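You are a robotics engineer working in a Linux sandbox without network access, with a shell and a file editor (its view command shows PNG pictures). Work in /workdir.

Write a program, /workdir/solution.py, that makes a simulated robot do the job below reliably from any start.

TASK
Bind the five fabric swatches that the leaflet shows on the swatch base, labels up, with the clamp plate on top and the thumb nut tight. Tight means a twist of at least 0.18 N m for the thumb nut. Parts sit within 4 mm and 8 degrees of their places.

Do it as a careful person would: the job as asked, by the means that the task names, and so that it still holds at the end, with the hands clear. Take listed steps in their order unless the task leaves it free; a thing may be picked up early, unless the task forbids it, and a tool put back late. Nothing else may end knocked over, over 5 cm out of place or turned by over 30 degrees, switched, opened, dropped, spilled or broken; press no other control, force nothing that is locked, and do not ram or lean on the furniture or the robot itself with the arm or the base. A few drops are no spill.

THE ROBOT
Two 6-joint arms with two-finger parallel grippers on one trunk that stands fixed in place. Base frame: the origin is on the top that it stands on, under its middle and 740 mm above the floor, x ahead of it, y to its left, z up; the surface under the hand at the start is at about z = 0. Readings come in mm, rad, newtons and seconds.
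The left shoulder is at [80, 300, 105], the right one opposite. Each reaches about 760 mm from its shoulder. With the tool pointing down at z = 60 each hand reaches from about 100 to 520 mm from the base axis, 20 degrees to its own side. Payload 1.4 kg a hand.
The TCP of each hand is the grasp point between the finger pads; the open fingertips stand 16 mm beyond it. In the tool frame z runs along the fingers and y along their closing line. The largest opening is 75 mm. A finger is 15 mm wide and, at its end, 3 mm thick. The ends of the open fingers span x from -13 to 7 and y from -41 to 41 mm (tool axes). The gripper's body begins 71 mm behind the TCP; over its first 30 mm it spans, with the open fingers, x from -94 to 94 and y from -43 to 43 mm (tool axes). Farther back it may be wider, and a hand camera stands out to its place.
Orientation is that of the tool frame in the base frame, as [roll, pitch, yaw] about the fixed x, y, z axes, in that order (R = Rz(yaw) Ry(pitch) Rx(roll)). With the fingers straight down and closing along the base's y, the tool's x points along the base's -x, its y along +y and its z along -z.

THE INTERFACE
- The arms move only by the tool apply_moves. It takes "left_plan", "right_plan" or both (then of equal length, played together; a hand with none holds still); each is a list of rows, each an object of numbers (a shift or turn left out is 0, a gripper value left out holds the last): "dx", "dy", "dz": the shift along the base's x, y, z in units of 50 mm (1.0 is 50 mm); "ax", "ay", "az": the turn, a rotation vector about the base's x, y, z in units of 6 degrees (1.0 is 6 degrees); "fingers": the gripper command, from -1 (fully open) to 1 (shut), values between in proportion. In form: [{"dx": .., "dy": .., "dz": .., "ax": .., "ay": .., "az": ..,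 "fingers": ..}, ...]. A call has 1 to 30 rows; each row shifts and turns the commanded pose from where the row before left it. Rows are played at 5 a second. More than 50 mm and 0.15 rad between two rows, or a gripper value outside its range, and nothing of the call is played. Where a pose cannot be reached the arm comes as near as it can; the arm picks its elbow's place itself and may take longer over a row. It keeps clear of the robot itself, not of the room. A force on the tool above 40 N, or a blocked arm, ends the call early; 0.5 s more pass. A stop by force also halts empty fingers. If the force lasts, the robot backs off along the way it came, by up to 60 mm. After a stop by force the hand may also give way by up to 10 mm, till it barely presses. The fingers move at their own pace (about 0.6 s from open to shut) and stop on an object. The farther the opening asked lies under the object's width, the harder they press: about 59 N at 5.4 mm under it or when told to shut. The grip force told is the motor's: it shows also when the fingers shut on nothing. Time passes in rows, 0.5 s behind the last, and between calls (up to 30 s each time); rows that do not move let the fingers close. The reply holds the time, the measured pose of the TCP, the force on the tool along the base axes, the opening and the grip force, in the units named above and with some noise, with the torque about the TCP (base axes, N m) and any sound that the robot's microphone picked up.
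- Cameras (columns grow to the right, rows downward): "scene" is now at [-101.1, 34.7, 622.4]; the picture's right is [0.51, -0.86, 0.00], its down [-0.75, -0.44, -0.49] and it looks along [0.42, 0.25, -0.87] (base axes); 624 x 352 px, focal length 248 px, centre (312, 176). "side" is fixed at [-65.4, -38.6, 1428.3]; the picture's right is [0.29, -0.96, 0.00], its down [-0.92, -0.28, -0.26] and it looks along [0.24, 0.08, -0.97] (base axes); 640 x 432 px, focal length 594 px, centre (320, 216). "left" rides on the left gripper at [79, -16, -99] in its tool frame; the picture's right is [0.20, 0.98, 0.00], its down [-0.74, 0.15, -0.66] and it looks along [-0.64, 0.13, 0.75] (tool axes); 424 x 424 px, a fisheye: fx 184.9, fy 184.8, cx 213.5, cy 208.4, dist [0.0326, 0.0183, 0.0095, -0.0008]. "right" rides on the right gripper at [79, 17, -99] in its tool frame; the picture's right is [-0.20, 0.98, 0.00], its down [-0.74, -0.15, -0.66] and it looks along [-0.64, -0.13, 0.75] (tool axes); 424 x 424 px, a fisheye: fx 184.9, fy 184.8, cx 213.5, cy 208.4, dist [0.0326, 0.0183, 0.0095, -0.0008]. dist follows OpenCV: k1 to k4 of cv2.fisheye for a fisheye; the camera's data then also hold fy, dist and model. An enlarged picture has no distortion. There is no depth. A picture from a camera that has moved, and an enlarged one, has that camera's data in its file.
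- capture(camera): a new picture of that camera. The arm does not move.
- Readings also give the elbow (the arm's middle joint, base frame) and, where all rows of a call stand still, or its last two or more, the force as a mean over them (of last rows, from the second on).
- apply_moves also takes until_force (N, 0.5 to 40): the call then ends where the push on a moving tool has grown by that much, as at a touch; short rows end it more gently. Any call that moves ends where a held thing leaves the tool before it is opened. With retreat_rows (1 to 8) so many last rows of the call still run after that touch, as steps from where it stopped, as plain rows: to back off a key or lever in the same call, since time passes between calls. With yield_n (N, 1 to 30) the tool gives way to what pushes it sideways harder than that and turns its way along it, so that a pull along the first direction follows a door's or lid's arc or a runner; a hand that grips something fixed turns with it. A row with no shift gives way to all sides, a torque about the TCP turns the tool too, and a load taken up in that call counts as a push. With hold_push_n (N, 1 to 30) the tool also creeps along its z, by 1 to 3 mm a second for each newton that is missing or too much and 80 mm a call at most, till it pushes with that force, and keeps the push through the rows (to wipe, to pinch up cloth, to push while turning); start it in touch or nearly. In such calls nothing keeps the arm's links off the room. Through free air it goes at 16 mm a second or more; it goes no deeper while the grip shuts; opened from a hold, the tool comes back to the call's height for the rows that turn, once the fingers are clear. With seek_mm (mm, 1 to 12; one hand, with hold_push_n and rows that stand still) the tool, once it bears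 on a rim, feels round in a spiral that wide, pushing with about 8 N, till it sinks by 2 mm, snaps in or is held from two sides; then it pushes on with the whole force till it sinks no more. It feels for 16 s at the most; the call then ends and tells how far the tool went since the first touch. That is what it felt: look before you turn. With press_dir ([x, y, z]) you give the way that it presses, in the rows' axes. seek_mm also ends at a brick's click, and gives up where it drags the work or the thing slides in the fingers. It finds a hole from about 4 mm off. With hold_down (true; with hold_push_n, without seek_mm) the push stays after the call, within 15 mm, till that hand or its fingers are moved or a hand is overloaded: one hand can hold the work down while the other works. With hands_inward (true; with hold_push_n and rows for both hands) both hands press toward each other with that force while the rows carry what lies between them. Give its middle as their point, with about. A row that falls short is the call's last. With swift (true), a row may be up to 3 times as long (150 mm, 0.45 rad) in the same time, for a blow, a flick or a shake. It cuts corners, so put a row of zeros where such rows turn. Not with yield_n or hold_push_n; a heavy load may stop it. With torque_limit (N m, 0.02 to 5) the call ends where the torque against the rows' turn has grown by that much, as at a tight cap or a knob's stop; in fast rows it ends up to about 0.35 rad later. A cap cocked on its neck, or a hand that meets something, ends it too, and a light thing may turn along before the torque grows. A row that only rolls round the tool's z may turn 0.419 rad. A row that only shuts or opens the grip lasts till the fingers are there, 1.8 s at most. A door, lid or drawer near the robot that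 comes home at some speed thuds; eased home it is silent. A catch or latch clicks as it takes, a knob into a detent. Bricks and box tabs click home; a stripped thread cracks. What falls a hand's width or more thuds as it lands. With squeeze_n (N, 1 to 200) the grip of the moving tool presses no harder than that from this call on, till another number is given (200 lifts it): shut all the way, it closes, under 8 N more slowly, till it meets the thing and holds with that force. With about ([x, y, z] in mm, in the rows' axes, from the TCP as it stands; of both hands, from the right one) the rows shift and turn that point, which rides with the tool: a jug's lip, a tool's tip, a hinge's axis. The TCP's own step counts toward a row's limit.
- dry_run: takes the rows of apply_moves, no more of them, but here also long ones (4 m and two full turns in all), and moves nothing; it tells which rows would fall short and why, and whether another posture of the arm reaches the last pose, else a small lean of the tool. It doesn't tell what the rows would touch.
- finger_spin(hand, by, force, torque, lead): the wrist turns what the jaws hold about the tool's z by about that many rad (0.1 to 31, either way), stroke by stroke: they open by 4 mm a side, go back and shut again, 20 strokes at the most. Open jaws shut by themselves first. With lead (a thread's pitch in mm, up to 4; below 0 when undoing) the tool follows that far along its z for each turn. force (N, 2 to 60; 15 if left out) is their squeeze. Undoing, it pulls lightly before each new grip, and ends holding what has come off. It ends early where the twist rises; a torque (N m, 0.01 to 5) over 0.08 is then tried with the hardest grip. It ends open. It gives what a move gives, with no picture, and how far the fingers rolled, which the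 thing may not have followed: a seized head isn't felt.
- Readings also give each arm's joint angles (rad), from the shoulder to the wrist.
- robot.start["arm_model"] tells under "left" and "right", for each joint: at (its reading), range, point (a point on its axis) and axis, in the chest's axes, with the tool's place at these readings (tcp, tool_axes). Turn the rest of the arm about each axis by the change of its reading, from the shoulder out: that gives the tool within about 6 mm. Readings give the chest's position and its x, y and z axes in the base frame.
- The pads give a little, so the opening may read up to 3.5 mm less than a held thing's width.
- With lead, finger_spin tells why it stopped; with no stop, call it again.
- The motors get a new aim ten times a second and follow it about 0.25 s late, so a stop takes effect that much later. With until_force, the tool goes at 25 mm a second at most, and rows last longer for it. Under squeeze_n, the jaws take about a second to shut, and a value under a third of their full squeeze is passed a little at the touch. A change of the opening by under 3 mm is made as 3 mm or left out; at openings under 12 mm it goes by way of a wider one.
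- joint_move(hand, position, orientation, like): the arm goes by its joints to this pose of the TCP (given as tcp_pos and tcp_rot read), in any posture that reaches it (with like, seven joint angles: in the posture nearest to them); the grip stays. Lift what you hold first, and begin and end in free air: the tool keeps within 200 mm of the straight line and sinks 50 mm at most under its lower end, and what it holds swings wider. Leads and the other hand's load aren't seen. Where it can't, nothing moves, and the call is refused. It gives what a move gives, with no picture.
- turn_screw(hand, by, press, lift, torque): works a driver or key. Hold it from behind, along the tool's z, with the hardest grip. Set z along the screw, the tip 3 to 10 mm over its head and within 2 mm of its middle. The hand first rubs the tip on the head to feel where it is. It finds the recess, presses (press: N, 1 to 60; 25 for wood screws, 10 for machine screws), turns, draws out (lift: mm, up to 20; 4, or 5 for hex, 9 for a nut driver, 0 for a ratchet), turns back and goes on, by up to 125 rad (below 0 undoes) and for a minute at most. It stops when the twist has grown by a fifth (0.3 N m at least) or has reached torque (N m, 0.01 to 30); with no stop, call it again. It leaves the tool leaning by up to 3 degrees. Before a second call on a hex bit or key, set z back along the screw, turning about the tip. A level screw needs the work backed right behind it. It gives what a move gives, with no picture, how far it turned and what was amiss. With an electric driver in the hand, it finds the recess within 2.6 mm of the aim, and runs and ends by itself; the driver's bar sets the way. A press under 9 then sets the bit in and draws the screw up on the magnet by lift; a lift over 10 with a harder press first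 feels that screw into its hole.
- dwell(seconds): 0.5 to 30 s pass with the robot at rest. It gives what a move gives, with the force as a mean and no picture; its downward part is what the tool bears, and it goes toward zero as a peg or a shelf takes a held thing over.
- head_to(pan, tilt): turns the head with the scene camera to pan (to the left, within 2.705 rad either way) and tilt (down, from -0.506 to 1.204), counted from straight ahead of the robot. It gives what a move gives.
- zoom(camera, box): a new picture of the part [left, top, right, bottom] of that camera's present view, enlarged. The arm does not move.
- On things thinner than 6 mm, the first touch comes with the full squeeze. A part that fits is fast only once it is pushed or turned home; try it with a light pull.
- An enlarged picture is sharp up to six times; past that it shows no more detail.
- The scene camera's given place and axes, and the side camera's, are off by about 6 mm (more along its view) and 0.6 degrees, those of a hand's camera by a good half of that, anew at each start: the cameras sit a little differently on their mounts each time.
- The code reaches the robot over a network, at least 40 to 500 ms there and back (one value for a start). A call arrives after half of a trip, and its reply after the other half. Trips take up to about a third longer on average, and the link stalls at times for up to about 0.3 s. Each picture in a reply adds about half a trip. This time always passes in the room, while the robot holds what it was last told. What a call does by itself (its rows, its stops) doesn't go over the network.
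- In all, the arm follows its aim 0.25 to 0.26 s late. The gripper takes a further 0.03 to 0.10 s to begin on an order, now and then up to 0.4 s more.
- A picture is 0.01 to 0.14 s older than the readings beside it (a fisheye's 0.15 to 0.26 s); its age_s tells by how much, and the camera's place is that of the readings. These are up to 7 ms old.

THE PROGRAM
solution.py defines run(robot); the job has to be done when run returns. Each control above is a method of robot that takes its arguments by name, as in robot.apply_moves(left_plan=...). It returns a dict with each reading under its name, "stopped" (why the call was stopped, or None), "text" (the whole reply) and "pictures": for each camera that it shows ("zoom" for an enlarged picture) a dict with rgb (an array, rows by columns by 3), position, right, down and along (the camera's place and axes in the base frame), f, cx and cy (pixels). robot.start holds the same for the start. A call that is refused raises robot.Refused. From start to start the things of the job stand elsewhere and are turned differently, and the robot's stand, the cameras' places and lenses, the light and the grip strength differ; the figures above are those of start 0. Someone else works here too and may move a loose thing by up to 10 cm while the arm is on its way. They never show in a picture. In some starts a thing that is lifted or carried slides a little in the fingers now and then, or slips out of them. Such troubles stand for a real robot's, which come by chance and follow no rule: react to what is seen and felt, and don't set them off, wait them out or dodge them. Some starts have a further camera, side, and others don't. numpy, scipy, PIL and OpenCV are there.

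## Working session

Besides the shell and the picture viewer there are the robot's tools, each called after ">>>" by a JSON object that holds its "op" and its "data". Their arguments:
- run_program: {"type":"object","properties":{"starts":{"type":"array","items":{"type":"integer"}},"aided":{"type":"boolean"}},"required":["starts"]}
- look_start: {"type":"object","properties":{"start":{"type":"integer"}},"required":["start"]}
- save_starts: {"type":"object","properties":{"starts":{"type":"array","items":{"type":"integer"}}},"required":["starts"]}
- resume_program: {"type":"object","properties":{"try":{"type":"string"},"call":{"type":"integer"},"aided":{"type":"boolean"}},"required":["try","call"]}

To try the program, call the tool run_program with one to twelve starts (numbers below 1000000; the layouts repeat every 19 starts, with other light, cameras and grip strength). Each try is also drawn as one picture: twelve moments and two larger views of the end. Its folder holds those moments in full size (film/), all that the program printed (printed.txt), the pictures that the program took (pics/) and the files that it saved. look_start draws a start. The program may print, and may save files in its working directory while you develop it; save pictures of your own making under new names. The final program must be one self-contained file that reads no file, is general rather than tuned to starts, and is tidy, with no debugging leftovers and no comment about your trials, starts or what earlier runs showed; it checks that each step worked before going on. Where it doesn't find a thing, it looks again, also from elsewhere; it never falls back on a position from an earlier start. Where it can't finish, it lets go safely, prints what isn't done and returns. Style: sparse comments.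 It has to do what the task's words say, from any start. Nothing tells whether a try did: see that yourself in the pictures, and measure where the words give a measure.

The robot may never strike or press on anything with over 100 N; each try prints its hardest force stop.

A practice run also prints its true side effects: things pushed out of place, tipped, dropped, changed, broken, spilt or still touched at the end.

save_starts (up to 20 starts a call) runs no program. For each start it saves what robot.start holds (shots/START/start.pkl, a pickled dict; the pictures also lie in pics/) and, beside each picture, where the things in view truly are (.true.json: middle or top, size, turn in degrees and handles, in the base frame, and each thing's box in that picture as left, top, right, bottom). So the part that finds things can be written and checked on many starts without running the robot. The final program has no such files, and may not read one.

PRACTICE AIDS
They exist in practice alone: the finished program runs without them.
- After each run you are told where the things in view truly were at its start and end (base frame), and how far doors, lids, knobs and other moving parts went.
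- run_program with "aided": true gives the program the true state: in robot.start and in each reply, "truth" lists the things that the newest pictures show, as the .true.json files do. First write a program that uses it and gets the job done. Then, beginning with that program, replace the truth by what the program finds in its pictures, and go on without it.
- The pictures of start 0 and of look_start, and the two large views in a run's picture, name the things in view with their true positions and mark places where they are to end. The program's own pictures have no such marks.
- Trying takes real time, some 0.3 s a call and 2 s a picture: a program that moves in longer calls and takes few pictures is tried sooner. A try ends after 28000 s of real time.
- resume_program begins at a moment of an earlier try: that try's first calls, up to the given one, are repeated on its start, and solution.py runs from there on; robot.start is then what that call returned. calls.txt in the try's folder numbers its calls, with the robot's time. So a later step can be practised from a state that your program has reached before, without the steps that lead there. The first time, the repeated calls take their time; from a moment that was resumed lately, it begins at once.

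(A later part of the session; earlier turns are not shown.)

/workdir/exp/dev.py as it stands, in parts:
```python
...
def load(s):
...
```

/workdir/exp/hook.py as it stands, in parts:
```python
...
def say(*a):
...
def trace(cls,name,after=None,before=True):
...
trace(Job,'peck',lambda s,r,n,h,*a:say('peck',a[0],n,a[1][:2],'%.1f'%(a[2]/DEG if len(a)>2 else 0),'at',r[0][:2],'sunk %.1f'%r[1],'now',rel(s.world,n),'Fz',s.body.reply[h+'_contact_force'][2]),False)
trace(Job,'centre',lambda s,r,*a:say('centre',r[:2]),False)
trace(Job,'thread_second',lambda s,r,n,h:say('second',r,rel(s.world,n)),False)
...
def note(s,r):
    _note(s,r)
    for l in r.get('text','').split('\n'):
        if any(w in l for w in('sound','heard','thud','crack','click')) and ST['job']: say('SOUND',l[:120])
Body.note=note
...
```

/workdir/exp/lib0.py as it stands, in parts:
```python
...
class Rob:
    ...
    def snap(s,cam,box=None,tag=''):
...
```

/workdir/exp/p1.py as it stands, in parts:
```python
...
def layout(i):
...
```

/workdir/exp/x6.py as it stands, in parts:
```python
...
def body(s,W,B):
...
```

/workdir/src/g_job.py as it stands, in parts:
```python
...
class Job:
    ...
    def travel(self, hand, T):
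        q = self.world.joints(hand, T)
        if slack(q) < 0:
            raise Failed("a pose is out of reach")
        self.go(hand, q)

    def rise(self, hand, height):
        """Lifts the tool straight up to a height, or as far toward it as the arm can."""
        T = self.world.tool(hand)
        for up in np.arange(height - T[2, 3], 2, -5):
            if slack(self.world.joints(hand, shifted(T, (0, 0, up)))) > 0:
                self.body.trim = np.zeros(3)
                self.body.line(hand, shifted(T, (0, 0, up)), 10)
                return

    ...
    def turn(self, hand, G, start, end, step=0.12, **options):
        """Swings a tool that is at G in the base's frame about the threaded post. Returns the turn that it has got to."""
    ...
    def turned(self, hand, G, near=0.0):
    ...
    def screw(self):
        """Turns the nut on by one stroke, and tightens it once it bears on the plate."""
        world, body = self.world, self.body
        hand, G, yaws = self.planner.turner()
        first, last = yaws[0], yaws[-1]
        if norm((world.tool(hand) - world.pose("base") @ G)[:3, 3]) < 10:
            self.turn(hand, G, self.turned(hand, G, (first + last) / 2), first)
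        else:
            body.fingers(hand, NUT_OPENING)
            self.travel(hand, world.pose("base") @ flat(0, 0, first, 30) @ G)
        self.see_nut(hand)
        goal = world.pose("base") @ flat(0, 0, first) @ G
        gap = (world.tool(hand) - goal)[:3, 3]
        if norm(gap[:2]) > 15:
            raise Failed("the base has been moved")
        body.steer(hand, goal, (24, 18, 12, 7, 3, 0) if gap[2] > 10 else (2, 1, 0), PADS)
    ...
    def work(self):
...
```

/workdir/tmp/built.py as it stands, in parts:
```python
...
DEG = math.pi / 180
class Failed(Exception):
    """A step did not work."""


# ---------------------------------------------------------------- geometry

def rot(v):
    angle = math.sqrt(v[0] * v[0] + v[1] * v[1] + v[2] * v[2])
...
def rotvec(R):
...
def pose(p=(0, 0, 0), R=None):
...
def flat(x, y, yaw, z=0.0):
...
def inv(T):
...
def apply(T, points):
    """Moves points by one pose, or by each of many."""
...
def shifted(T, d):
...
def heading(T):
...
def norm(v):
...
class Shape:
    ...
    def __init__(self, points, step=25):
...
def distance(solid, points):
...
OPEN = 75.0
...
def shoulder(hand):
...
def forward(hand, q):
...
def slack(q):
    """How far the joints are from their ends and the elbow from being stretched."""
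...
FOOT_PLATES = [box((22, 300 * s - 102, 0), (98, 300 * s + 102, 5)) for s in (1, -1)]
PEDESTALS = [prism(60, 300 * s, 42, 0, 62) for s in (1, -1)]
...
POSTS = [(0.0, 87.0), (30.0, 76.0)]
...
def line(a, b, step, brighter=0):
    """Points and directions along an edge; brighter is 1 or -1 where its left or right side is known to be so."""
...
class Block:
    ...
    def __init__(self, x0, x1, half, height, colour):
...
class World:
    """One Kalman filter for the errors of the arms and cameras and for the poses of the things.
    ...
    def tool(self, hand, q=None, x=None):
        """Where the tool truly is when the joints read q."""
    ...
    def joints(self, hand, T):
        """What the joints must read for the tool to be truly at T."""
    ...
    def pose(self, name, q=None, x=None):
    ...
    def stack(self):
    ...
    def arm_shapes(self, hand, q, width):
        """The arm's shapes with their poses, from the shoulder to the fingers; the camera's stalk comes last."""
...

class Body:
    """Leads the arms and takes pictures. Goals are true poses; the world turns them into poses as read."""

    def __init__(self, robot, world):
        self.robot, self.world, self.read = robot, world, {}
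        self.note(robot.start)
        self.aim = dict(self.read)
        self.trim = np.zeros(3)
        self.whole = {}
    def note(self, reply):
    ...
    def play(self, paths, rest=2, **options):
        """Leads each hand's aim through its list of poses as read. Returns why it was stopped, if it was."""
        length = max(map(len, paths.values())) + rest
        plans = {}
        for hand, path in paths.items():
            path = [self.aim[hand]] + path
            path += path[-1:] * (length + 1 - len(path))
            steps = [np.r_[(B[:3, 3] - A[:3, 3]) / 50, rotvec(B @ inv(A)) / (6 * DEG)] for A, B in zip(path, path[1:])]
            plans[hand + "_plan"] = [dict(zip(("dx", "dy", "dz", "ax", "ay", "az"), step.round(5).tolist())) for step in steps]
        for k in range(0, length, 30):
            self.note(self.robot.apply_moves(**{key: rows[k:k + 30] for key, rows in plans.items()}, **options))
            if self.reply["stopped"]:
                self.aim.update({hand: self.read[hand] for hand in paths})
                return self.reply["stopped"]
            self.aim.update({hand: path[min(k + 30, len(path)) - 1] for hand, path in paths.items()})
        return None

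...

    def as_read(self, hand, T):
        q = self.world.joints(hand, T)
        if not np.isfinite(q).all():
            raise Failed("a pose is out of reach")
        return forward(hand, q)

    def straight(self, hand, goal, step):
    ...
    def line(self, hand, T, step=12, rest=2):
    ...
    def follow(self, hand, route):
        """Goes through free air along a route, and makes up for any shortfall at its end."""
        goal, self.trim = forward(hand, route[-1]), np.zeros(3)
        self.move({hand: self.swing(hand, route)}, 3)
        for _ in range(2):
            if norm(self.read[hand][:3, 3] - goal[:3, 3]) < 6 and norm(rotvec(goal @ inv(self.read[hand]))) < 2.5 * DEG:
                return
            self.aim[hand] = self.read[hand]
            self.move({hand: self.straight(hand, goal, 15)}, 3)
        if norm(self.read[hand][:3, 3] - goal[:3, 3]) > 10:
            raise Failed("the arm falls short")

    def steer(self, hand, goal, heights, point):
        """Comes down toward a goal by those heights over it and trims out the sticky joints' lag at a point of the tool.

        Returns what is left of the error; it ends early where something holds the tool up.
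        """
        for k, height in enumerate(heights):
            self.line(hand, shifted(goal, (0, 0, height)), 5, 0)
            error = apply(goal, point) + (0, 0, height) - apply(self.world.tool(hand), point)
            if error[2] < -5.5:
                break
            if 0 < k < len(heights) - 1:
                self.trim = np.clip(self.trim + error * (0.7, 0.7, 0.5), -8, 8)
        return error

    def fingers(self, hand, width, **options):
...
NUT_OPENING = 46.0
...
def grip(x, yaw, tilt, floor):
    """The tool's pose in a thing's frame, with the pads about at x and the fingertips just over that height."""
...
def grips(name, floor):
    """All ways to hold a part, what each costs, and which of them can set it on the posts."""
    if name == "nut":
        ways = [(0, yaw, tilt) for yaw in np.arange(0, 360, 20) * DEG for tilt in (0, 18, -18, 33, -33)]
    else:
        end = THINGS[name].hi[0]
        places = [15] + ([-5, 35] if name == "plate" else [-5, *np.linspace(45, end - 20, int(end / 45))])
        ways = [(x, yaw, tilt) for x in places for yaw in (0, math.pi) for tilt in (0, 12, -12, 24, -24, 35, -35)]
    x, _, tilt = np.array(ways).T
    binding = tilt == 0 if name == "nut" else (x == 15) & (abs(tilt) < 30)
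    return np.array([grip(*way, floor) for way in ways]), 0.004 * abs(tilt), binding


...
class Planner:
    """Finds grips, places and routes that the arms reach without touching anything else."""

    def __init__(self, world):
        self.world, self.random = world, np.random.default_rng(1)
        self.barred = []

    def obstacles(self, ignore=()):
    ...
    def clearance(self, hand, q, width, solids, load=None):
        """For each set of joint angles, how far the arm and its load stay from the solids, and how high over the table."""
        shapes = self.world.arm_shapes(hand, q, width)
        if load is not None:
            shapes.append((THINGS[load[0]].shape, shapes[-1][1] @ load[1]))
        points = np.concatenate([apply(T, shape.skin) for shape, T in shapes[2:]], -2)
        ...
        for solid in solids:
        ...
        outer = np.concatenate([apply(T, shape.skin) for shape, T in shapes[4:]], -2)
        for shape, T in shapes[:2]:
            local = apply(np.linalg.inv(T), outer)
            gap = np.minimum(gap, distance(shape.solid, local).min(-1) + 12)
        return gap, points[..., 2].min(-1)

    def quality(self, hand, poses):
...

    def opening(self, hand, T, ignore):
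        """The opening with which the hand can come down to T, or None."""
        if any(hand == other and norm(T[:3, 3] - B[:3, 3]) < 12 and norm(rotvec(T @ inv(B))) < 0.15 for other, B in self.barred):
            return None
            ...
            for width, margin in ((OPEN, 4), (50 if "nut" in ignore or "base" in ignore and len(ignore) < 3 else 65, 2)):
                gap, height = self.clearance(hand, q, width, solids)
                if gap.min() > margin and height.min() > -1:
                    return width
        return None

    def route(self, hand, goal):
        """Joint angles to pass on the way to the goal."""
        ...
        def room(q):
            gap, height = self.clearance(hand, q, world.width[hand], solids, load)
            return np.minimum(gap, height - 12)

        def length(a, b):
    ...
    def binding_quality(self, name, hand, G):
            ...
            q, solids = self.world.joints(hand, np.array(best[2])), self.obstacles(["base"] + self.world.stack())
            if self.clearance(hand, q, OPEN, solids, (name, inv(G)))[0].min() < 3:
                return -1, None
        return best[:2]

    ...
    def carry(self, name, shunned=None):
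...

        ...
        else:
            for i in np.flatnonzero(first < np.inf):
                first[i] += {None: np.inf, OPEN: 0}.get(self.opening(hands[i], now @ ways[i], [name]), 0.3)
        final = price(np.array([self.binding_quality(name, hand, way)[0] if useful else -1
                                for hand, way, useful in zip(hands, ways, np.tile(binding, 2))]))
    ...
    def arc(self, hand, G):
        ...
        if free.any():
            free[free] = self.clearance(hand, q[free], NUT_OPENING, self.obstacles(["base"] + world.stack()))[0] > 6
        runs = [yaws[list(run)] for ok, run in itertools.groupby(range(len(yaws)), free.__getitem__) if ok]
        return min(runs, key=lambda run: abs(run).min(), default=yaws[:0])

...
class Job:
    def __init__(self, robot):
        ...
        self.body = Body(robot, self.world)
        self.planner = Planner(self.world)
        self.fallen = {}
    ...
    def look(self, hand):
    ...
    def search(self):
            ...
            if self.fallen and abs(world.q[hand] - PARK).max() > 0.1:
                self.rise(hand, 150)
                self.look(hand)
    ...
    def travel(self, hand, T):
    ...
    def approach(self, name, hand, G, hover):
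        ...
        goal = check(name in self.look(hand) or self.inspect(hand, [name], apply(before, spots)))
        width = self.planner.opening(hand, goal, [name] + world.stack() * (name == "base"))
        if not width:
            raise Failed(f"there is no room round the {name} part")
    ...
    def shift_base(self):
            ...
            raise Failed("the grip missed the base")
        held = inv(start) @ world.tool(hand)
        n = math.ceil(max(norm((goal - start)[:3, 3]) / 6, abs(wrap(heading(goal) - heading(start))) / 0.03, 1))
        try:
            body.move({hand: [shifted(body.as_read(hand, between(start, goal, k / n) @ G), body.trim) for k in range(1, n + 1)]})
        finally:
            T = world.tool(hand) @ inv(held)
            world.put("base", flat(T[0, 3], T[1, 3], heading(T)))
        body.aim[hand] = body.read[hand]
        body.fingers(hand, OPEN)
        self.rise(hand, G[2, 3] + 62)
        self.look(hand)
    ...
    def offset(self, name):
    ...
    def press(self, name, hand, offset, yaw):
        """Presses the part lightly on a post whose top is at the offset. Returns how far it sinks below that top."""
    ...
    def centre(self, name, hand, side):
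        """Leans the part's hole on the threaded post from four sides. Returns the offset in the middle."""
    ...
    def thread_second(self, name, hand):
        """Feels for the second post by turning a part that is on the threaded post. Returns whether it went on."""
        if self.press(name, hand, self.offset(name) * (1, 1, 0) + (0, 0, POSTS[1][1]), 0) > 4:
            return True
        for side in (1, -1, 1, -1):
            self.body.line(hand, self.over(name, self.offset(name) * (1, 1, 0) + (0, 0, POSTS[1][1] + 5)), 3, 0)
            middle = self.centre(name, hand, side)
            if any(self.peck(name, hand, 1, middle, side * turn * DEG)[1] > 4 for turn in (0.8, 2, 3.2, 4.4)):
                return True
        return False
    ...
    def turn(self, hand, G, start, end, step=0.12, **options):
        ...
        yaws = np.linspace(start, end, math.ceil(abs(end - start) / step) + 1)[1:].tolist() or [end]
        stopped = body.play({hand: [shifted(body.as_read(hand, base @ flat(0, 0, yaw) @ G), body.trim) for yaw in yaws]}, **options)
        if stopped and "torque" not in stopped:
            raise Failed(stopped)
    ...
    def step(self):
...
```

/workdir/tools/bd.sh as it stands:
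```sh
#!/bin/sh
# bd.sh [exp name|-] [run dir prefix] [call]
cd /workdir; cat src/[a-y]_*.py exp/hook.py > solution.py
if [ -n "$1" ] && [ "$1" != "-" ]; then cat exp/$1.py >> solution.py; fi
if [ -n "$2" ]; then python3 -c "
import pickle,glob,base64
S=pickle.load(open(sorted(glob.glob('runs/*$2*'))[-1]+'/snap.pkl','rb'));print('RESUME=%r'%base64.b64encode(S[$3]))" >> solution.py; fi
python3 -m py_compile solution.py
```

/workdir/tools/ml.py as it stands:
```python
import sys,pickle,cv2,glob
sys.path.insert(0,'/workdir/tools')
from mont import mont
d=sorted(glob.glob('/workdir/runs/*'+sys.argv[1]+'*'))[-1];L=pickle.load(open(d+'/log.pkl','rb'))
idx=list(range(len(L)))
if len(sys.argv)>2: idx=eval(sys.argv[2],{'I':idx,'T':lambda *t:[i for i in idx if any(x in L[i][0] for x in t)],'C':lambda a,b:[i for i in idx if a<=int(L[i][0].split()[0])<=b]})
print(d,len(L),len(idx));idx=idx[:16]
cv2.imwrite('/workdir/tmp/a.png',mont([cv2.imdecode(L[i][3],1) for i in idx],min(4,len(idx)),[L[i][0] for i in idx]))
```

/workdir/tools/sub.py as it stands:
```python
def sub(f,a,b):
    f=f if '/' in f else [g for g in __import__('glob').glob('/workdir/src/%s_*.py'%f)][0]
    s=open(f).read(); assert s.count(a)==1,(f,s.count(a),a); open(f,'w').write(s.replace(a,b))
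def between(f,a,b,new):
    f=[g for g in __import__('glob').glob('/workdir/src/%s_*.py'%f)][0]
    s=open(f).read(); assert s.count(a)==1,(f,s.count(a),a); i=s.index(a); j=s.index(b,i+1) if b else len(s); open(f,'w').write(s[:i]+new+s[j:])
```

```bash
cd /workdir && cat > exp/p3.py <<'EOF'
from p1 import *
W=layout(9);P=Planner(W);now=W.pose('nut');print(now[:3,3]);h='right'
d=now[:3,3]-shoulder(h);az=math.atan2(d[1],d[0]);sol=P.obstacles(['nut'])
for tilt in (0,-10,-18,-25,-33,-40,-45,18):
    row=[]
    for dy in range(-120,121,15):
        G=grip(0,az+dy*DEG,tilt,1.0);T=pose(now[:3,3])@G
        q=W.joints(h,np.array([shifted(T,(0,0,z)) for z in (0,10,25,55)]))
        if not np.isfinite(q).all(): row.append('   --    ');continue
        gap,hh=P.clearance(h,q,50,sol);row.append('%3.0f/%3.0f/%2.0f'%(100*slack(q).min(),gap.min(),max(-9,hh.min())))
    print(tilt,'|'.join(row))
G=grip(0,az,-33,1.0);T=pose(now[:3,3])@G;print(W.joints(h,np.array([shifted(T,(0,0,z)) for z in (0,10,25,55)])))
EOF
cd exp && OMP_NUM_THREADS=1 python3 p3.py
```

```text
[ 121. -372.    0.]
0  11/-17/ 1| 15/ -7/ 1| 19/-10/ 1| 22/ -7/ 1| 24/ -3/ 1| 26/-16/ 1| 27/-28/ 1| 28/-29/ 1| 28/-30/ 1| 28/-29/ 1| 27/-28/ 1| 26/-16/ 1| 24/ -1/ 1| 22/ -7/ 1| 19/-10/ 1| 15/ -7/ 1| 11/-17/ 1
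-10  12/-16/ 1| 16/-10/ 1| 19/-10/ 1| 21/ -3/ 1| 22/ -6/ 1| 23/-16/ 1| 24/-29/ 1| 24/-29/ 1| 24/-29/ 1| 24/-29/ 1| 24/-29/ 1| 23/-16/ 1| 22/ -6/ 1| 21/ -3/ 1| 19/-10/ 1| 16/-10/ 1| 12/-16/ 1
-18  12/-18/ 1| 16/-12/ 1| 18/-10/ 1| 20/ -2/ 1| 20/ -9/ 1| 20/-19/ 1| 20/-30/ 1| 20/-21/ 1| 20/-20/ 1| 20/-21/ 1| 20/-30/ 1| 20/-19/ 1| 20/ -9/ 1| 20/ -2/ 1| 18/-10/ 1| 16/-12/ 1| 12/-18/ 1
-25  12/-19/ 1| 16/-13/ 1| 18/ -7/ 1| 18/ -2/ 1| 18/ -7/ 1| 17/-17/ 1| 16/-19/ 1| 16/-13/ 1| 16/ -8/ 1| 16/-13/ 1| 16/-19/ 1| 17/-17/ 1| 18/ -7/ 1| 18/ -1/ 1| 18/ -7/ 1| 16/-13/ 1| 12/-19/ 1
-33  14/-16/ 1| 16/-10/ 1| 17/ -5/ 1| 16/ -3/ 1| 15/-10/ 1| 14/-15/ 1| 12/ -8/ 1| 11/ -3/ 1| 11/ -1/ 1| 11/ -3/ 1| 12/ -8/ 1| 14/-15/ 1| 15/-10/ 1| 16/ -3/ 1| 17/ -5/ 1| 16/-10/ 1| 14/-16/ 1
-40  15/-16/ 1| 17/-12/ 1| 16/ -3/ 1| 14/ -6/ 1| 12/-10/ 1| 10/ -8/ 1|  8/ -2/ 1|  7/ -1/ 1|  7/ -0/ 1|  7/ -2/ 1|  8/ -2/ 1| 10/ -8/ 1| 12/-10/ 1| 14/ -6/ 1| 16/ -3/ 1| 17/-12/ 1| 15/-16/ 1
-45  16/-18/-3| 17/-14/-3| 15/ -5/-3| 13/ -8/-3| 10/-12/-3|  8/ -5/-3|  6/ -2/-3|  4/ -1/-3|  4/  0/-3|  4/ -3/-3|  6/ -2/-3|  8/ -5/-3| 10/-12/-3| 13/ -8/-3| 15/ -5/-3| 17/-14/-3| 16/-18/-3
18 -17/-20/ 1|  5/-14/ 1| 10/ -7/ 1| 15/ -8/ 1| 20/-13/ 1| 25/-15/ 1| 29/-27/ 1| 31/-30/ 1| 30/-29/ 1| 31/-30/ 1| 29/-25/ 1| 25/-13/ 1| 20/-13/ 1| 15/ -8/ 1| 10/ -7/ 1|  5/-14/ 1|-17/-20/ 1
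[[-0.87  0.22  2.31  1.19  1.57 -0.  ]
 [-0.87  0.2   2.29  1.23  1.57 -0.  ]
 [-0.87  0.16  2.26  1.3   1.57 -0.  ]
 [-0.87  0.09  2.2   1.43  1.57 -0.  ]]
```

>>> {"op": "look_start", "data": {"start": 47}}

```text
time_s: 0.0
left_tcp_pos: [399.8, 296.4, 107.0]
left_tcp_rot: [-3.131, 0.009, -3.131]
left_contact_force: [-1.3, 0.4, -0.3]
left_torque: [0.0, -0.01, -0.02]
left_width: 74.9
left_finger_force: 0.0
left_joint angles: [0.003, 0.428, 0.0, 1.372, 1.332, 1.562, 0.014]
left_elbow: [190.0, 299.1, 344.9]
right_tcp_pos: [399.6, -296.5, 130.6]
right_tcp_rot: [3.135, 0.009, 3.131]
right_contact_force: [-0.9, -0.2, -1.2]
right_torque: [0.01, -0.01, -0.04]
right_width: 74.9
right_finger_force: 0.0
right_joint angles: [0.005, 0.433, 0.0, 1.271, 1.428, 1.564, 0.014]
right_elbow: [190.9, -299.0, 345.1]
chest position: [0.0, -0.0, 105.2]
chest axes: [[1.0, 0.0, 0.0], [0.0, 1.0, 0.0], [0.0, 0.0, 1.0]]
head pan, tilt: [-0.168, 0.991]
pictures: runs/026_start47/pics/000_scene.png, runs/026_start47/pics/000_right.png, runs/026_start47/pics/000_left.png, runs/026_start47/pics/000_side.png
```

View /workdir/runs/026_start47/pics/000_scene.png

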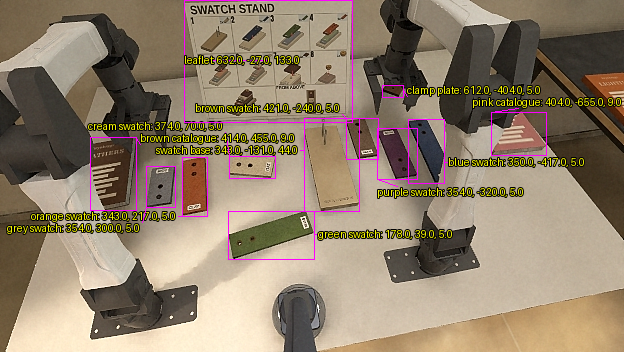

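```bash
cd /workdir && cat > exp/p3.py <<'EOF'
from p1 import *
W=layout(9);P=Planner(W);now=W.pose('nut');h='right'
d=now[:3,3]-shoulder(h);az=math.atan2(d[1],d[0]);sol=P.obstacles(['nut'])
for tilt in (0,-18,-25,-33,-40):
    row=[]
    for dy in range(-90,91,15):
        G=grip(0,az+dy*DEG,tilt,1.0);T=pose(now[:3,3])@G
        q=W.joints(h,np.array([shifted(T,(0,0,z)) for z in (0,10,25,55)]))
        sh=W.arm_shapes(h,q,44);pts=np.concatenate([apply(T,s.skin) for s,T in sh[4:]],-2)
        own=min(distance(s.solid,apply(np.linalg.inv(T),pts)).min() for s,T in sh[:2])
        row.append('%3.0f,%3.0f,%3.0f'%(own,min(distance(s,pts).min() for s in PEDESTALS),min(distance(s,pts).min() for s in FOOT_PLATES)))
    print(tilt,'|'.join(row))
EOF
cd exp && OMP_NUM_THREADS=1 python3 p3.py; cd ..; grep -n "nut" runs/025_start47/events.txt | head -3; python3 tools/ml.py 025_start47 'I[:6]'
```

```text
0 -22, 12,  2|-17, 12, -1|-15, 12, -1|-28, 15, -1|-40, 26, -1|-41, 37, -1|-42, 40,  0|-41, 35,  4|-40, 28,  8|-28, 16, 15|-12, 12, 12|-17, 12,  7|-22, 12,  2
-18 -20, 14,  1|-13, 14, -0|-21, 22, -1|-31, 30, -2|-42, 36, -2|-33, 42, -1|-32, 46, -0|-33, 40,  3|-42, 34,  8|-31, 28, 14|-21, 22, 11|-13, 14,  6|-20, 14,  1
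-25 -19, 13,  0|-13, 16,  0|-19, 25, -1|-29, 30, -2|-31, 35, -2|-25, 42, -1|-20, 45,  1|-25, 39,  2|-31, 33,  7|-29, 27, 13|-19, 22, 11|-13, 17,  5|-19, 13,  1
-33 -15, 10, -1|-15, 21, -1|-22, 25, -1|-27, 29, -1|-20, 35, -1|-15, 41, -1|-10, 45,  2|-15, 39,  2|-20, 33,  7|-27, 27, 13|-22, 22, 11|-15, 21,  5|-15, 11,  2
-40 -15, 12, -1|-18, 22, -2|-22, 25, -2|-20, 29, -2|-14, 35, -1| -9, 41, -0| -5, 45,  1| -9, 39,  3|-14, 33,  7|-20, 27, 13|-22, 21, 11|-18, 21,  5|-15, 14,  3
3:  13    6.4  study scene bB bas blu gre ora pur bro cre gre pla | lost pink book nut
4:  15   20.5  study left bB ora cre gre | lost pink book nut
5:  18   28.2  study right bas blu pur bro | lost pink book nut
/workdir/runs/025_start47 54 6
```

```bash
cd /workdir && cat > tmp/ed.py <<'EOF'
import sys; sys.path.insert(0,'/workdir/tools')
from sub import *
sub('g','''        stopped = body.play({hand: [shifted(body.as_read(hand, base @ flat(0, 0, yaw) @ G), body.trim) for yaw in yaws]}, **options)
''','''        path = [shifted(body.as_read(hand, base @ flat(0, 0, yaw) @ G), body.trim) for yaw in yaws]
        stopped = body.play({hand: body.straight(hand, path[0], 10) + path[1:]}, **options)
''')
sub('g','''        held = inv(start) @ world.tool(hand)
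''','''        held, trim = inv(start) @ world.tool(hand), body.trim
''')
sub('g','''for k in range(1, n + 1)]})
        finally:''','''for k in range(1, n + 1)]})
            for _ in range(2):
                lag = (goal @ held - world.tool(hand))[:3, 3] * (1, 1, 0)
                if norm(lag) > 4:
                    body.trim = body.trim + lag * min(1, 12 / norm(lag))
                    body.line(hand, goal @ G, 4)
        finally:''')
sub('g','''        body.aim[hand] = body.read[hand]
        body.fingers(hand, OPEN)''','''        body.trim = trim
        body.line(hand, world.pose("base") @ G, 4, 1)
        body.fingers(hand, OPEN)''')
sub('g','''            body.aim[hand] = body.read[hand]
            self.rise''','''            self.rise''')
sub('e','if error[2] < -5.5:','if k > 1 and error[2] < -5.5:')
sub('g','''        if self.press(name, hand, self.offset(name) * (1, 1, 0) + (0, 0, POSTS[1][1]), 0) > 4:
            return True
        for side in (1, -1, 1, -1):
''','''        entry = self.offset(name) * (1, 1, 0)
        if self.press(name, hand, entry + (0, 0, POSTS[1][1]), 0) > 4:
            return True
        for side, share in ((1, 0.25), (-1, 0.25), (1, 0.7), (-1, 0)):
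''')
sub('g','''            middle = self.centre(name, hand, side)
''','''            middle = self.centre(name, hand, side)
            middle[0] += share * (entry[0] - middle[0])
''')
sub('/workdir/exp/hook.py',"('sound','heard','thud','crack','click')","('sound','heard','thud','crack','click','short','reach','near')")
sub('/workdir/exp/hook.py',"say('SOUND',l[:120])","say('SOUND',l[:200])")
sub('/workdir/exp/hook.py',"trace(Job,'centre'","trace(Body,'steer',lambda s,r,*a:say('steer left',r,'trim',s.trim,'F',s.reply[a[0]+'_contact_force']) if norm(r)>2.5 else None,False)\ntrace(Job,'centre'")
EOF
python3 tmp/ed.py; grep "== step" runs/025_start47/events.txt | tail -33 | head -4
cat > exp/w5.py <<'EOF'

def EXPERIMENT(j):
    b=j.body;W=j.world;h='right';now=W.pose('nut');d=now[:3,3]-shoulder(h);az=math.atan2(d[1],d[0])
    j.travel(h,pose(now[:3,3]+d/norm(d[:2])*(130,130,0)+(0,0,70))@grip(0,az,-20,1.0));j.look(h);now=W.pose('nut');say(now[:3,3])
    def rows(A,B):
        st=np.r_[(B[:3,3]-A[:3,3])/50,rotvec(B@inv(A))/(6*DEG)];return dict(zip(("dx","dy","dz","ax","ay","az"),st.round(4).tolist()))
    for tilt in (0,-18,-33,-40):
        for dy in (0,20,40,60,75,90):
            G=grip(0,az+dy*DEG,tilt,1.0);T=pose(now[:3,3])@G
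            ps=[b.aim[h]]+[b.as_read(h,shifted(T,(0,0,z))) for z in (55,25,0)]
            r=b.robot.dry_run(right_plan=[rows(A,B) for A,B in zip(ps,ps[1:])]);say(tilt,dy,r['text'].replace('\n',' / ')[:330])
EOF
```

```text
 341  468.5 == step
 362  496.7 == step
 411  557.0 == step
 413  561.2 == step
```

```bash
cd /workdir && tools/bd.sh w5 025_start47 411
```

```text
(no output)
```

>>> {"op": "resume_program", "data": {"try": "025_start47", "call": 411}}

```text
start 47: the program ran to its end; ended at 565 s after 26 calls; force stops 0; side effects: none; picture: runs/027_start47/film.png
truly, at the start (base frame, mm): swatch base middle [343.0, -131.0, 44.0], turned -90.0 degrees; blue swatch middle [350.0, -417.0, 5.0], turned -91.0 degrees; green swatch middle [178.0, 39.0, 5.0], turned 9.0 degrees; orange swatch middle [343.0, 217.0, 5.0], turned -87.0 degrees; brown swatch middle [421.0, -240.0, 5.0], turned -90.0 degrees; cream swatch middle [374.0, 70.0, 5.0], turned -15.0 degrees; clamp plate middle [612.0, -404.0, 5.0], turned 50.0 degrees; thumb nut middle [121.0, -372.0, 7.0], turned -153.0 degrees; grey swatch middle [354.0, 300.0, 5.0], turned 90.0 degrees; purple swatch middle [354.0, -320.0, 5.0], turned 90.0 degrees; brown catalogue middle [414.0, 455.0, 9.0], turned -86.0 degrees; leaflet middle [632.0, -27.0, 133.0], turned -97.0 degrees; pink catalogue middle [404.0, -655.0, 9.0], turned -93.0 degrees
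truly, at the end (base frame, mm): swatch base middle [316.0, -131.0, 44.0], turned -90.0 degrees; blue swatch middle [323.0, -131.0, 23.0], turned -90.0 degrees; green swatch middle [335.0, -131.0, 33.0], turned -91.0 degrees; orange swatch middle [349.0, -131.0, 43.0], turned -91.0 degrees; brown swatch middle [360.0, -132.0, 53.0], turned -90.0 degrees; cream swatch middle [372.0, -132.0, 63.0], turned -90.0 degrees; clamp plate middle [394.0, -131.0, 73.0], turned 91.0 degrees; thumb nut middle [121.0, -372.0, 7.0], turned -153.0 degrees; purple swatch middle [354.0, -320.0, 5.0], turned 90.0 degrees; pink catalogue middle [404.0, -655.0, 9.0], turned -93.0 degrees; brown catalogue middle [414.0, 455.0, 9.0], turned -86.0 degrees; grey swatch middle [354.0, 300.0, 5.0], turned 90.0 degrees
END 6 calls 437 pecks 0 0 real 7
```

```bash
cd /workdir && cat $(ls -d runs/*_start47 | tail -1)/events.txt | cut -c12-330
```

```text
 route right 3 [[390.0, -132.0, 120.0], [330.0, -379.0, 141.0], [195.0, -482.0, 89.0]]
 study right pur nut | lost pink book
 [ 115.56 -374.69    0.  ]
 0 0 right hand would fall short: row 1, 2, 3 (row 1: the arm would meet the robot's body; short by 20.0 mm and 0.052 rad; no clear posture reaches the last pose from here)
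 0 20 right hand would fall short: row 1, 2, 3 (row 1: the arm would meet the robot's body; short by 24.0 mm and 0.087 rad; no clear posture reaches the last pose from here)
 0 40 right hand would fall short: row 1, 2, 3 (row 1: the arm would meet the robot's body; short by 17.0 mm and 0.105 rad; no clear posture reaches the last pose from here; it does with the tool turned by [0.436, 0.297, 0.0] rad about the base axes)
 0 60 right hand would fall short: row 1, 2, 3 (row 1: the arm would meet the robot's body; short by 13.0 mm and 0.087 rad; no clear posture reaches the last pose from here; it does with the tool turned by [0.157, 0.209, 0.0] rad about the base axes)
 0 75 right hand would fall short: row 1, 2, 3 (row 1: the arm would meet the robot's body; short by 18.0 mm and 0.175 rad; no clear posture reaches the last pose from here; it does with the tool turned by [-0.209, 0.489, 0.017] rad about the base axes)
 0 90 right hand would fall short: row 1, 2, 3 (row 1: the arm would meet the robot's body; short by 22.0 mm and 0.244 rad; no clear posture reaches the last pose from here)
 -18 0 right hand would fall short: row 2, 3 (row 2: the arm would meet the robot's body; short by 28.0 mm and 0.0 rad; no clear posture reaches the last pose from here; it does with the tool turned by [0.209, 0.157, 0.0] rad about the base axes)
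 -18 20 right hand would fall short: row 2, 3 (row 2: the arm would meet the robot's body; short by 30.0 mm and 0.0 rad; no clear posture reaches the last pose from here; it does with the tool turned by [0.14, 0.227, 0.0] rad about the base axes)
 -18 40 right hand would fall short: row 2, 3 (row 2: the arm would meet the robot's body; short by 15.0 mm and 0.0 rad; no clear posture reaches the last pose from here; it does with the tool turned by [0.209, 0.14, -0.052] rad about the base axes)
 -18 60 right hand would fall short: row 2, 3 (row 2: the arm would meet the robot's body; short by 13.0 mm and 0.0 rad; no clear posture reaches the last pose from here; it does with the tool turned by [0.14, 0.209, -0.052] rad about the base axes)
 -18 75 right hand would fall short: row 1, 2, 3 (row 1: the arm would meet the robot's body; short by 11.0 mm and 0.105 rad; no clear posture reaches the last pose from here; it does with the tool turned by [-0.105, 0.244, 0.017] rad about the base axes)
 -18 90 right hand would fall short: row 1, 2, 3 (row 1: the arm would meet the robot's body; short by 15.0 mm and 0.175 rad; no clear posture reaches the last pose from here; it does with the tool turned by [-0.314, 0.419, 0.035] rad about the base axes)
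 -33 0 right hand would fall short: row 2, 3 (row 2: the arm would meet the robot's body; short by 25.0 mm and 0.0 rad; another posture of the arm reaches the last pose)
 -33 20 every row is in reach
 -33 40 every row is in reach
 -33 60 every row is in reach
 -33 75 right hand would fall short: row 1 (row 1: the arm would meet the robot's body; short by 4.0 mm and 0.035 rad; another posture of the arm reaches the last pose)
 -33 90 right hand would fall short: row 1, 2, 3 (row 1: the arm would meet the robot's body; short by 10.0 mm and 0.122 rad; no clear posture reaches the last pose from here; it does with the tool turned by [-0.157, 0.209, 0.017] rad about the base axes)
 -40 0 right hand would fall short: row 2, 3 (row 2: the arm would meet the robot's body; short by 25.0 mm and 0.0 rad; another posture of the arm reaches the last pose)
 -40 20 every row is in reach
 -40 40 every row is in reach
 -40 60 every row is in reach
 -40 75 every row is in reach
 -40 90 right hand would fall short: row 1, 2, 3 (row 1: the arm would meet the robot's body; short by 8.0 mm and 0.105 rad; another posture of the arm reaches the last pose)
```

```bash
cd /workdir && cat > tmp/ed.py <<'EOF'
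import sys; sys.path.insert(0,'/workdir/tools')
from sub import *
sub('e','''class Body:''','''def rows(path):
    steps = [np.r_[(B[:3, 3] - A[:3, 3]) / 50, rotvec(B @ inv(A)) / (6 * DEG)] for A, B in zip(path, path[1:])]
    return [dict(zip(("dx", "dy", "dz", "ax", "ay", "az"), step.round(5).tolist())) for step in steps]


class Body:''')
between('e','        plans = {}\n','            if self.reply["stopped"]:','''        plans = {hand + "_plan": rows([self.aim[hand]] + path + path[-1:] * (length - len(path))) for hand, path in paths.items()}
        for k in range(0, length, 30):
            self.note(self.robot.apply_moves(**{key: plan[k:k + 30] for key, plan in plans.items()}, **options))
''')
sub('e','''    def as_read(self''','''    def reaches(self, hand, route):
        """Whether the arm can go through these joint angles without meeting the robot itself."""
        path = forward(hand, np.vstack([np.linspace(self.world.q[hand], route[0], 12)[1:-1], route]))
        return "fall short" not in self.robot.dry_run(**{hand + "_plan": rows([self.aim[hand], *path])})["text"]

    def as_read(self''')
sub('f','''    def __init__(self, world):
        self.world, self.random = world, np.random.default_rng(1)
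''','''    def __init__(self, world, reaches):
        self.world, self.reaches, self.random = world, reaches, np.random.default_rng(1)
''')
sub('g','Planner(self.world)','Planner(self.world, self.body.reaches)')
sub('f','''how far the arm and its load stay from the solids, and how high over the table."""''','''how far the arm and its load stay from the solids, from the table and from itself."""''')
sub('f','''        for shape, T in shapes[:2]:
            local = apply(np.linalg.inv(T), outer)
            gap = np.minimum(gap, distance(shape.solid, local).min(-1) + 12)
        return gap, points[..., 2].min(-1)
''','''        own = np.min([distance(shape.solid, apply(np.linalg.inv(T), outer)).min(-1) for shape, T in shapes[:2]], 0)
        return gap, points[..., 2].min(-1), own + 12
''')
sub('f','''    def opening(self, hand, T, ignore):
        """The opening with which the hand can come down to T, or None."""
''','''    def opening(self, hand, T, ignore, tight=False):
        """The opening with which the hand can come down to T, or None. Tight lets it come close to its own shoulder."""
''')
sub('f','''                gap, height = self.clearance(hand, q, width, solids)
                if gap.min() > margin and height.min() > -1:
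''','''                gap, height, own = np.min(self.clearance(hand, q, width, solids), 1)
                if gap > margin and height > -1 and (own > 2 or tight and own > -22 and self.reaches(hand, q[::-1])):
''')
sub('f','''            gap, height = self.clearance(hand, q, world.width[hand], solids, load)
            return np.minimum(gap, height - 12)
''','''            gap, height, own = self.clearance(hand, q, world.width[hand], solids, load)
            return np.min([gap, height - 12, own], 0)
''')
sub('f','''            if self.clearance(hand, q, OPEN, solids, (name, inv(G)))[0].min() < 3:
''','''            if np.min(self.clearance(hand, q, OPEN, solids, (name, inv(G)))) < 3:
''')
sub('f','''            free[free] = self.clearance(hand, q[free], NUT_OPENING, self.obstacles(["base"] + world.stack()))[0] > 6
''','''            free[free] = np.min(self.clearance(hand, q[free], NUT_OPENING, self.obstacles(["base"] + world.stack())), 0) > 6
''')
sub('f','''            for i in np.flatnonzero(first < np.inf):
                first[i] += {None: np.inf, OPEN: 0}.get(self.opening(hands[i], now @ ways[i], [name]), 0.3)
''','''            for tight in (False, True):
                widths = [cost < np.inf and self.opening(hand, now @ way, [name], tight) for cost, hand, way in zip(first, hands, ways)]
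                if any(widths):
                    break
            first = first + [0 if width == OPEN else 0.3 if width else np.inf for width in widths]
''')
sub('f','for tilt in (0, 18, -18, 33, -33)]','for tilt in (0, 18, -18, 33, -33, -40)]')
sub('g','''[name] + world.stack() * (name == "base"))
        if not width:''','''[name] + world.stack() * (name == "base"), True)
        if not width:''')
sub('/workdir/exp/p1.py','Planner(W);','Planner(W,lambda h,q:True);')
EOF
python3 tmp/ed.py; tools/bd.sh - 025_start47 411; cd exp; OMP_NUM_THREADS=1 python3 p1.py '[9,3]'
```

```text
9 9 18s BASE:r(x15 y90 t0) -48 0 0 bl:r(x17 y180 t-12) ~ gr:r(x17 y180 t-12) ~ or:l(x15 y180 t0) >(268,27,168) ~ or:r(x17 y180 t-12) ~~ ~~ br:r(x17 y180 t-12) ~ cr:r(x19 y180 t-24) ~ ~ pl:r(x-11 y0 t-35) >(201,-364,-79) pl:r(x12 y0 t-12) ~~ nu:r(x0 y-120 t0) ~
3 9 18s BASE:l(x15 y90 t-24) -120 0 0 bl:r(x19 y180 t-24) gr:l(x17 y180 t-12) ~~ or:l(x17 y180 t-12) br:l(x19 y180 t-24) ~ ~~ cr:l(x17 y180 t-12) pl:r(x-5 y180 t0) >(168,-92,135) ~ pl:l(x17 y180 t-12) ~ nu:r(x0 y-100 t18) >(268,-35,63) ~ nu:l(x0 y-19 t0) ~
```

>>> {"op": "resume_program", "data": {"try": "025_start47", "call": 411}}

```text
start 47: the program ran to its end; ended at 987 s after 254 calls; force stops 0; side effects: none; picture: runs/028_start47/film.png
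truly, at the start (base frame, mm): swatch base middle [343.0, -131.0, 44.0], turned -90.0 degrees; blue swatch middle [350.0, -417.0, 5.0], turned -91.0 degrees; green swatch middle [178.0, 39.0, 5.0], turned 9.0 degrees; orange swatch middle [343.0, 217.0, 5.0], turned -87.0 degrees; brown swatch middle [421.0, -240.0, 5.0], turned -90.0 degrees; cream swatch middle [374.0, 70.0, 5.0], turned -15.0 degrees; clamp plate middle [612.0, -404.0, 5.0], turned 50.0 degrees; thumb nut middle [121.0, -372.0, 7.0], turned -153.0 degrees; grey swatch middle [354.0, 300.0, 5.0], turned 90.0 degrees; purple swatch middle [354.0, -320.0, 5.0], turned 90.0 degrees; brown catalogue middle [414.0, 455.0, 9.0], turned -86.0 degrees; leaflet middle [632.0, -27.0, 133.0], turned -97.0 degrees; pink catalogue middle [404.0, -655.0, 9.0], turned -93.0 degrees
truly, at the end (base frame, mm): swatch base middle [325.0, -149.0, 44.0], turned -98.0 degrees; blue swatch middle [332.0, -149.0, 23.0], turned -98.0 degrees; green swatch middle [344.0, -151.0, 33.0], turned -98.0 degrees; orange swatch middle [358.0, -153.0, 43.0], turned -98.0 degrees; brown swatch middle [369.0, -155.0, 53.0], turned -97.0 degrees; cream swatch middle [381.0, -156.0, 63.0], turned -97.0 degrees; clamp plate middle [402.0, -159.0, 73.0], turned 83.0 degrees; thumb nut middle [416.0, -161.0, 85.0], turned -33.0 degrees; brown catalogue middle [414.0, 455.0, 9.0], turned -86.0 degrees; grey swatch middle [354.0, 300.0, 5.0], turned 90.0 degrees; pink catalogue middle [404.0, -655.0, 9.0], turned -93.0 degrees; purple swatch middle [354.0, -320.0, 5.0], turned 90.0 degrees
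Trying again: there is no room round the nut part.
Done: the swatches are bound and the nut is tight.
END 7 calls 665 pecks 2 0 real 612
```

```bash
cd /workdir && cat $(ls -d runs/*_start47 | tail -1)/events.txt | cut -c1-230 | head -40
```

```text
 411  557.1 == step
 425  557.1 take nut right (6.0,0.0,18.5|180.0)
 426  561.6   route right 3 [[390.0, -132.0, 120.0], [283.0, -305.0, 117.0], [121.0, -375.0, 74.0]]
 428  566.3   study right bas nut | lost pink book
 430  566.3   FAIL there is no room round the nut part
 430  566.3 recover
 431  568.2 == step
 444  568.2 take nut right (5.6,-2.0,18.5|160.0)
 445  572.8   route right 3 [[124.0, -375.0, 73.0], [135.0, -394.0, 88.0], [119.0, -376.0, 74.0]]
 447  575.8   study right bas nut | lost pink book
 450  577.8   inspect ['nut'] True
 455  582.4  round [ 1.5   0.41 -0.76] F [1.1, -2.0, 5.2] trim [-0.2   2.04 -2.86]
 456  583.8  fingers 0 -> 24.1 54.1
 457  586.1 put_down nut right (193.3,-376.5,0.0|101.2)
 457  586.1  route right 3 [[126.0, -378.0, 67.0], [168.0, -387.0, 67.0], [194.0, -371.0, 64.0]]
 459  590.9  study right pur nut | lost pink book
 466  600.4 == step
 466  600.4 take nut right (0.0,0.0,18.0|-40.0)
 467  603.3   route right 4 [[193.0, -372.0, 74.0], [214.0, -416.0, 71.0], [199.0, -349.0, 72.0], [193.0, -377.0, 73.0]]
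 470  612.2   study right pur nut | lost pink book
 472  614.2   inspect ['nut'] {'nut': False}
 473  614.2   study right pur nut | lost pink book
 478  619.2  round [-0.08  0.35 -0.09] F [-1.8, 0.6, 2.5] trim [ 0.43 -0.09 -2.02]
 479  620.6  fingers 0 -> 24.8 54.1
 480  622.8 sight nut right
 482  626.6  study right bas bro cre pla nut | lost pink book
 484  628.4  inspect ['base', 'nut'] True [25.91  1.84 99.25] [-0.41 -0.53  0.34]
 491  636.1 peck 0 nut [0. 4.] 0.0 at [0.29 4.12] sunk 1.2 now [ 0.8   3.99 85.85] [-0.66  0.23  0.23] Fz 9.9
 511  655.0 peck 0 nut [0. 0.] 0.0 at [0.05 0.45] sunk 4.7 now [ 0.8   0.04 82.3 ] [-0.36  0.18  0.65] Fz 13.3
 511  655.0 start_nut right
 515  672.2  turn 224 -16 Tz 0.12 w 24.8 z 81.1
 516  674.2 == step
 517  675.2   SOUND right hand out of reach, approached as far as the arm can: row 2 (row 2: joint 6 at its end (1 is at the shoulder); short by 1.0 mm and 0.122 rad)
 517  675.2 turn 240 116 Tz 0.07 w 45.7 z 84.0
 518  675.2 inspect ['base', 'nut'] True [-0.03 -0.   83.78] [-0.03 -0.03 -0.  ]
 521  677.9 steer left [-1.17  0.32  2.39] trim [-1.83  2.85 -0.71] F [6.6, 2.1, 2.5]
 522  679.1 fingers 0 -> 24.8 54.0
 523  679.9   SOUND right hand out of reach, approached as far as the arm can: row 1 (row 1: joint 6 at its end (1 is at the shoulder); short by 3.0 mm and 0.07 rad)
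 523  679.9 turn 116 16 Tz 0.0 w 24.8 z 83.8
 524  682.0 == step
```

```bash
cd /workdir && cat runs/028_start47/events.txt | cut -c1-200 | sed -n 41,75p; python3 - <<'EOF'
import pickle,zlib,sys
sys.path.insert(0,'exp')
from dev import *
S=pickle.load(open('runs/028_start47/snap.pkl','rb'))
w=pickle.loads(zlib.decompress(S[516]))[0];W=World();W.__dict__.update(w);P=Planner(W,None);base=W.pose('base');h='right'
x,y,_=base[:3,3]-shoulder(h);G=grip(0,math.atan2(y,x)-heading(base),0,W.own('nut')[2,3]+3.5)
yaws=np.arange(140,-141,-12)*DEG;q=W.joints(h,np.array([base@flat(0,0,a)@G for a in yaws]))
print(slack(q).round(2));print(np.array(P.clearance(h,q,46,P.obstacles(['base']+W.stack()))).round());print(q[11],W.q[h],W.x[W.index[h,'joints']]/DEG)
EOF
```

```text
 525  682.8   SOUND right hand out of reach, approached as far as the arm can: row 1 (row 1: joint 6 at its end (1 is at the shoulder); short by 2.0 mm and 0.122 rad)
 526  683.6   SOUND right hand out of reach, approached as far as the arm can: row 1 (row 1: joint 6 at its end (1 is at the shoulder); short by 1.0 mm and 0.105 rad)
 526  683.6 turn 235 116 Tz 0.03 w 45.7 z 83.5
 527  683.6 inspect ['base', 'nut'] True [-0.09  0.04 83.41] [-0.04 -0.   -0.  ]
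 530  686.3 steer left [-1.03  3.19  1.66] trim [-2.67  5.05  0.61] F [3.1, 1.5, 0.6]
 531  687.5 fingers 0 -> 24.8 54.3
 532  688.3   SOUND right hand out of reach, approached as far as the arm can: row 1 (row 1: joint 6 at its end (1 is at the shoulder); short by 2.0 mm and 0.087 rad)
 532  688.3 turn 116 8 Tz 0.09 w 24.8 z 83.4
 533  689.9 == step
 534  690.8   SOUND right hand out of reach, approached as far as the arm can: row 1 (row 1: joint 6 at its end (1 is at the shoulder); short by 2.0 mm and 0.105 rad)
 536  696.6 inspect ['base', 'nut'] True [ 0.07 -0.15 83.74] [-0.   -0.01  0.  ]
 539  699.2 steer left [-1.82 -1.71  2.37] trim [-1.73  6.    3.91] F [-6.0, -3.8, -3.5]
 540  700.4 fingers 0 -> 24.5 53.8
 542  711.4   SOUND right hand out of reach, approached as far as the arm can: row 7 (row 7: joint 6 at its end (1 is at the shoulder); short by 2.0 mm and 0.07 rad)
 542  711.4 turn 116 -120 Tz 0.14 w 24.5 z 83.7
 543  713.0 == step
 544  713.8   SOUND right hand out of reach, approached as far as the arm can: row 1 (row 1: joint 6 at its end (1 is at the shoulder); short by 3.0 mm and 0.105 rad)
 544  713.8 turn 235 116 Tz 0.1 w 46.4 z 83.1
 545  713.8 inspect ['base', 'nut'] True [-0.09  0.08 83.07] [-0.04  0.01 -0.  ]
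 548  716.6 steer left [0.34 6.1  0.32] trim [-0.33  8.    5.08] F [-5.2, -2.4, -2.4]
 549  718.0 fingers 0 -> 24.1 53.6
 550  718.8   SOUND right hand out of reach, approached as far as the arm can: row 1 (row 1: joint 6 at its end (1 is at the shoulder); short by 2.0 mm and 0.087 rad)
 550  718.8 turn 116 12 Tz 0.05 w 24.1 z 83.1
 551  720.4 == step
 552  721.2   SOUND right hand out of reach, approached as far as the arm can: row 1 (row 1: joint 6 at its end (1 is at the shoulder); short by 3.0 mm and 0.105 rad)
 554  727.3 inspect ['base', 'nut'] True [ 0.03 -0.1  83.33] [-0.02  0.   -0.  ]
 557  730.1 steer left [0.88 3.73 2.96] trim [0.75 8.   7.14] F [-2.0, -0.5, -2.7]
 558  731.3 fingers 0 -> 24.8 53.7
 560  740.9   SOUND right hand out of reach, approached as far as the arm can: row 8 (row 8: joint 6 at its end (1 is at the shoulder); short by 1.0 mm and 0.052 rad)
 560  740.9 turn 116 -120 Tz 0.05 w 24.8 z 83.3
 561  742.5 == step
 562  743.3   SOUND right hand out of reach, approached as far as the arm can: row 1 (row 1: joint 6 at its end (1 is at the shoulder); short by 5.0 mm and 0.14 rad)
 562  743.3 turn 234 116 Tz -0.01 w 45.7 z 82.7
 563  743.3 inspect ['base', 'nut'] True [-0.15  0.05 82.37] [-0.03 -0.04 -0.  ]
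 566  746.3 steer left [0.09 4.62 3.16] trim [-0.16  8.    8.  ] F [6.9, 0.8, 1.3]
[-0.35 -0.12  0.1   0.18  0.16  0.14  0.12  0.09  0.08  0.06  0.05  0.04  0.04  0.04  0.05  0.07  0.09  0.11  0.13  0.15  0.17  0.19  0.04 -0.19]
[[ 50.  50.  50.  50.  50.  50.  50.  50.  50.  50.  50.  50.  50.  50.  50.  50.  50.  50.  50.  50.  50.  50.  50.  50.]
 [ 87.  87.  87.  87.  87.  87.  87.  87.  87.  87.  87.  87.  87.  87.  87.  87.  87.  87.  87.  87.  87.  87.  87.  87.]
 [175. 174. 175. 176. 174. 163. 150. 130. 115. 104.  98.  97.  98.  97. 100. 109. 122. 140. 159. 169. 178. 176. 174. 174.]]
[ 0.45  0.69  0.99  1.5   1.55 -0.17] [0.34 0.39 1.46 1.31 1.56 1.97] [ 0.41  0.82  0.22 -1.87  0.66  1.7 ]
```

```bash
cd /workdir && cat > tmp/ed.py <<'EOF'
import sys; sys.path.insert(0,'/workdir/tools')
from sub import *
sub('a','''    """A step did not work."""
''','''    """A step did not work."""


class FellShort(Failed):
    """The arm could not reach a pose."""
''')
sub('e','''            if self.reply["stopped"]:
                self.aim.update({hand: self.read[hand] for hand in paths})
                return self.reply["stopped"]
''','''            if self.reply["stopped"] or "out of reach" in self.reply["text"]:
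                self.aim.update({hand: self.read[hand] for hand in paths})
                if not self.reply["stopped"]:
                    raise FellShort("the arm falls short")
                return self.reply["stopped"]
''')
sub('e','''            raise Failed("a pose is out of reach")''','''            raise FellShort("a pose is out of reach")''')
sub('e','''            raise Failed("the arm falls short")

    def steer''','''            raise FellShort("the arm falls short")

    def steer''')
sub('g','''            raise Failed("a pose is out of reach")''','''            raise FellShort("a pose is out of reach")''')
sub('g','''            if slack(self.world.joints(hand, shifted(T, (0, 0, up)))) > 0:
                self.body.trim = np.zeros(3)
                self.body.line(hand, shifted(T, (0, 0, up)), 10)
''','''            if slack(self.world.joints(hand, shifted(T, (0, 0, up)))) > 0.01:
                self.body.trim = np.zeros(3)
                with contextlib.suppress(FellShort):
                    self.body.line(hand, shifted(T, (0, 0, up)), 10)
''')
sub('g','self.turn(hand, G, self.turned(hand, G, (first + last) / 2), first)\n        else:','self.turn(hand, G, self.turned(hand, G), first)\n        else:')
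sub('g','self.turn(hand, G, self.turned(hand, G, (first + last) / 2), first)\n            raise','self.turn(hand, G, self.turned(hand, G), first)\n            raise')
EOF
python3 tmp/ed.py; tools/bd.sh; grep -n "def turn\b" -A14 src/g_job.py
```

```text
435:    def turn(self, hand, G, start, end, step=0.12, **options):
436-        """Swings a tool that is at G in the base's frame about the threaded post. Returns the turn that it has got to."""
437-        body, base = self.body, self.world.pose("base")
438-        yaws = np.linspace(start, end, math.ceil(abs(end - start) / step) + 1)[1:].tolist() or [end]
439-        path = [shifted(body.as_read(hand, base @ flat(0, 0, yaw) @ G), body.trim) for yaw in yaws]
440-        stopped = body.play({hand: body.straight(hand, path[0], 10) + path[1:]}, **options)
441-        if stopped and "torque" not in stopped:
442-            raise Failed(stopped)
443-        return self.turned(hand, G, (start + end) / 2) if stopped else end
444-
445-    def turned(self, hand, G, near=0.0):
446-        return near + wrap(heading(inv(self.world.pose("base")) @ self.world.tool(hand) @ inv(G)) - near)
447-
448-    def start_nut(self, hand):
449-        """Turns the nut, which has just sunk onto the post, back a little and then into its thread."""
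```

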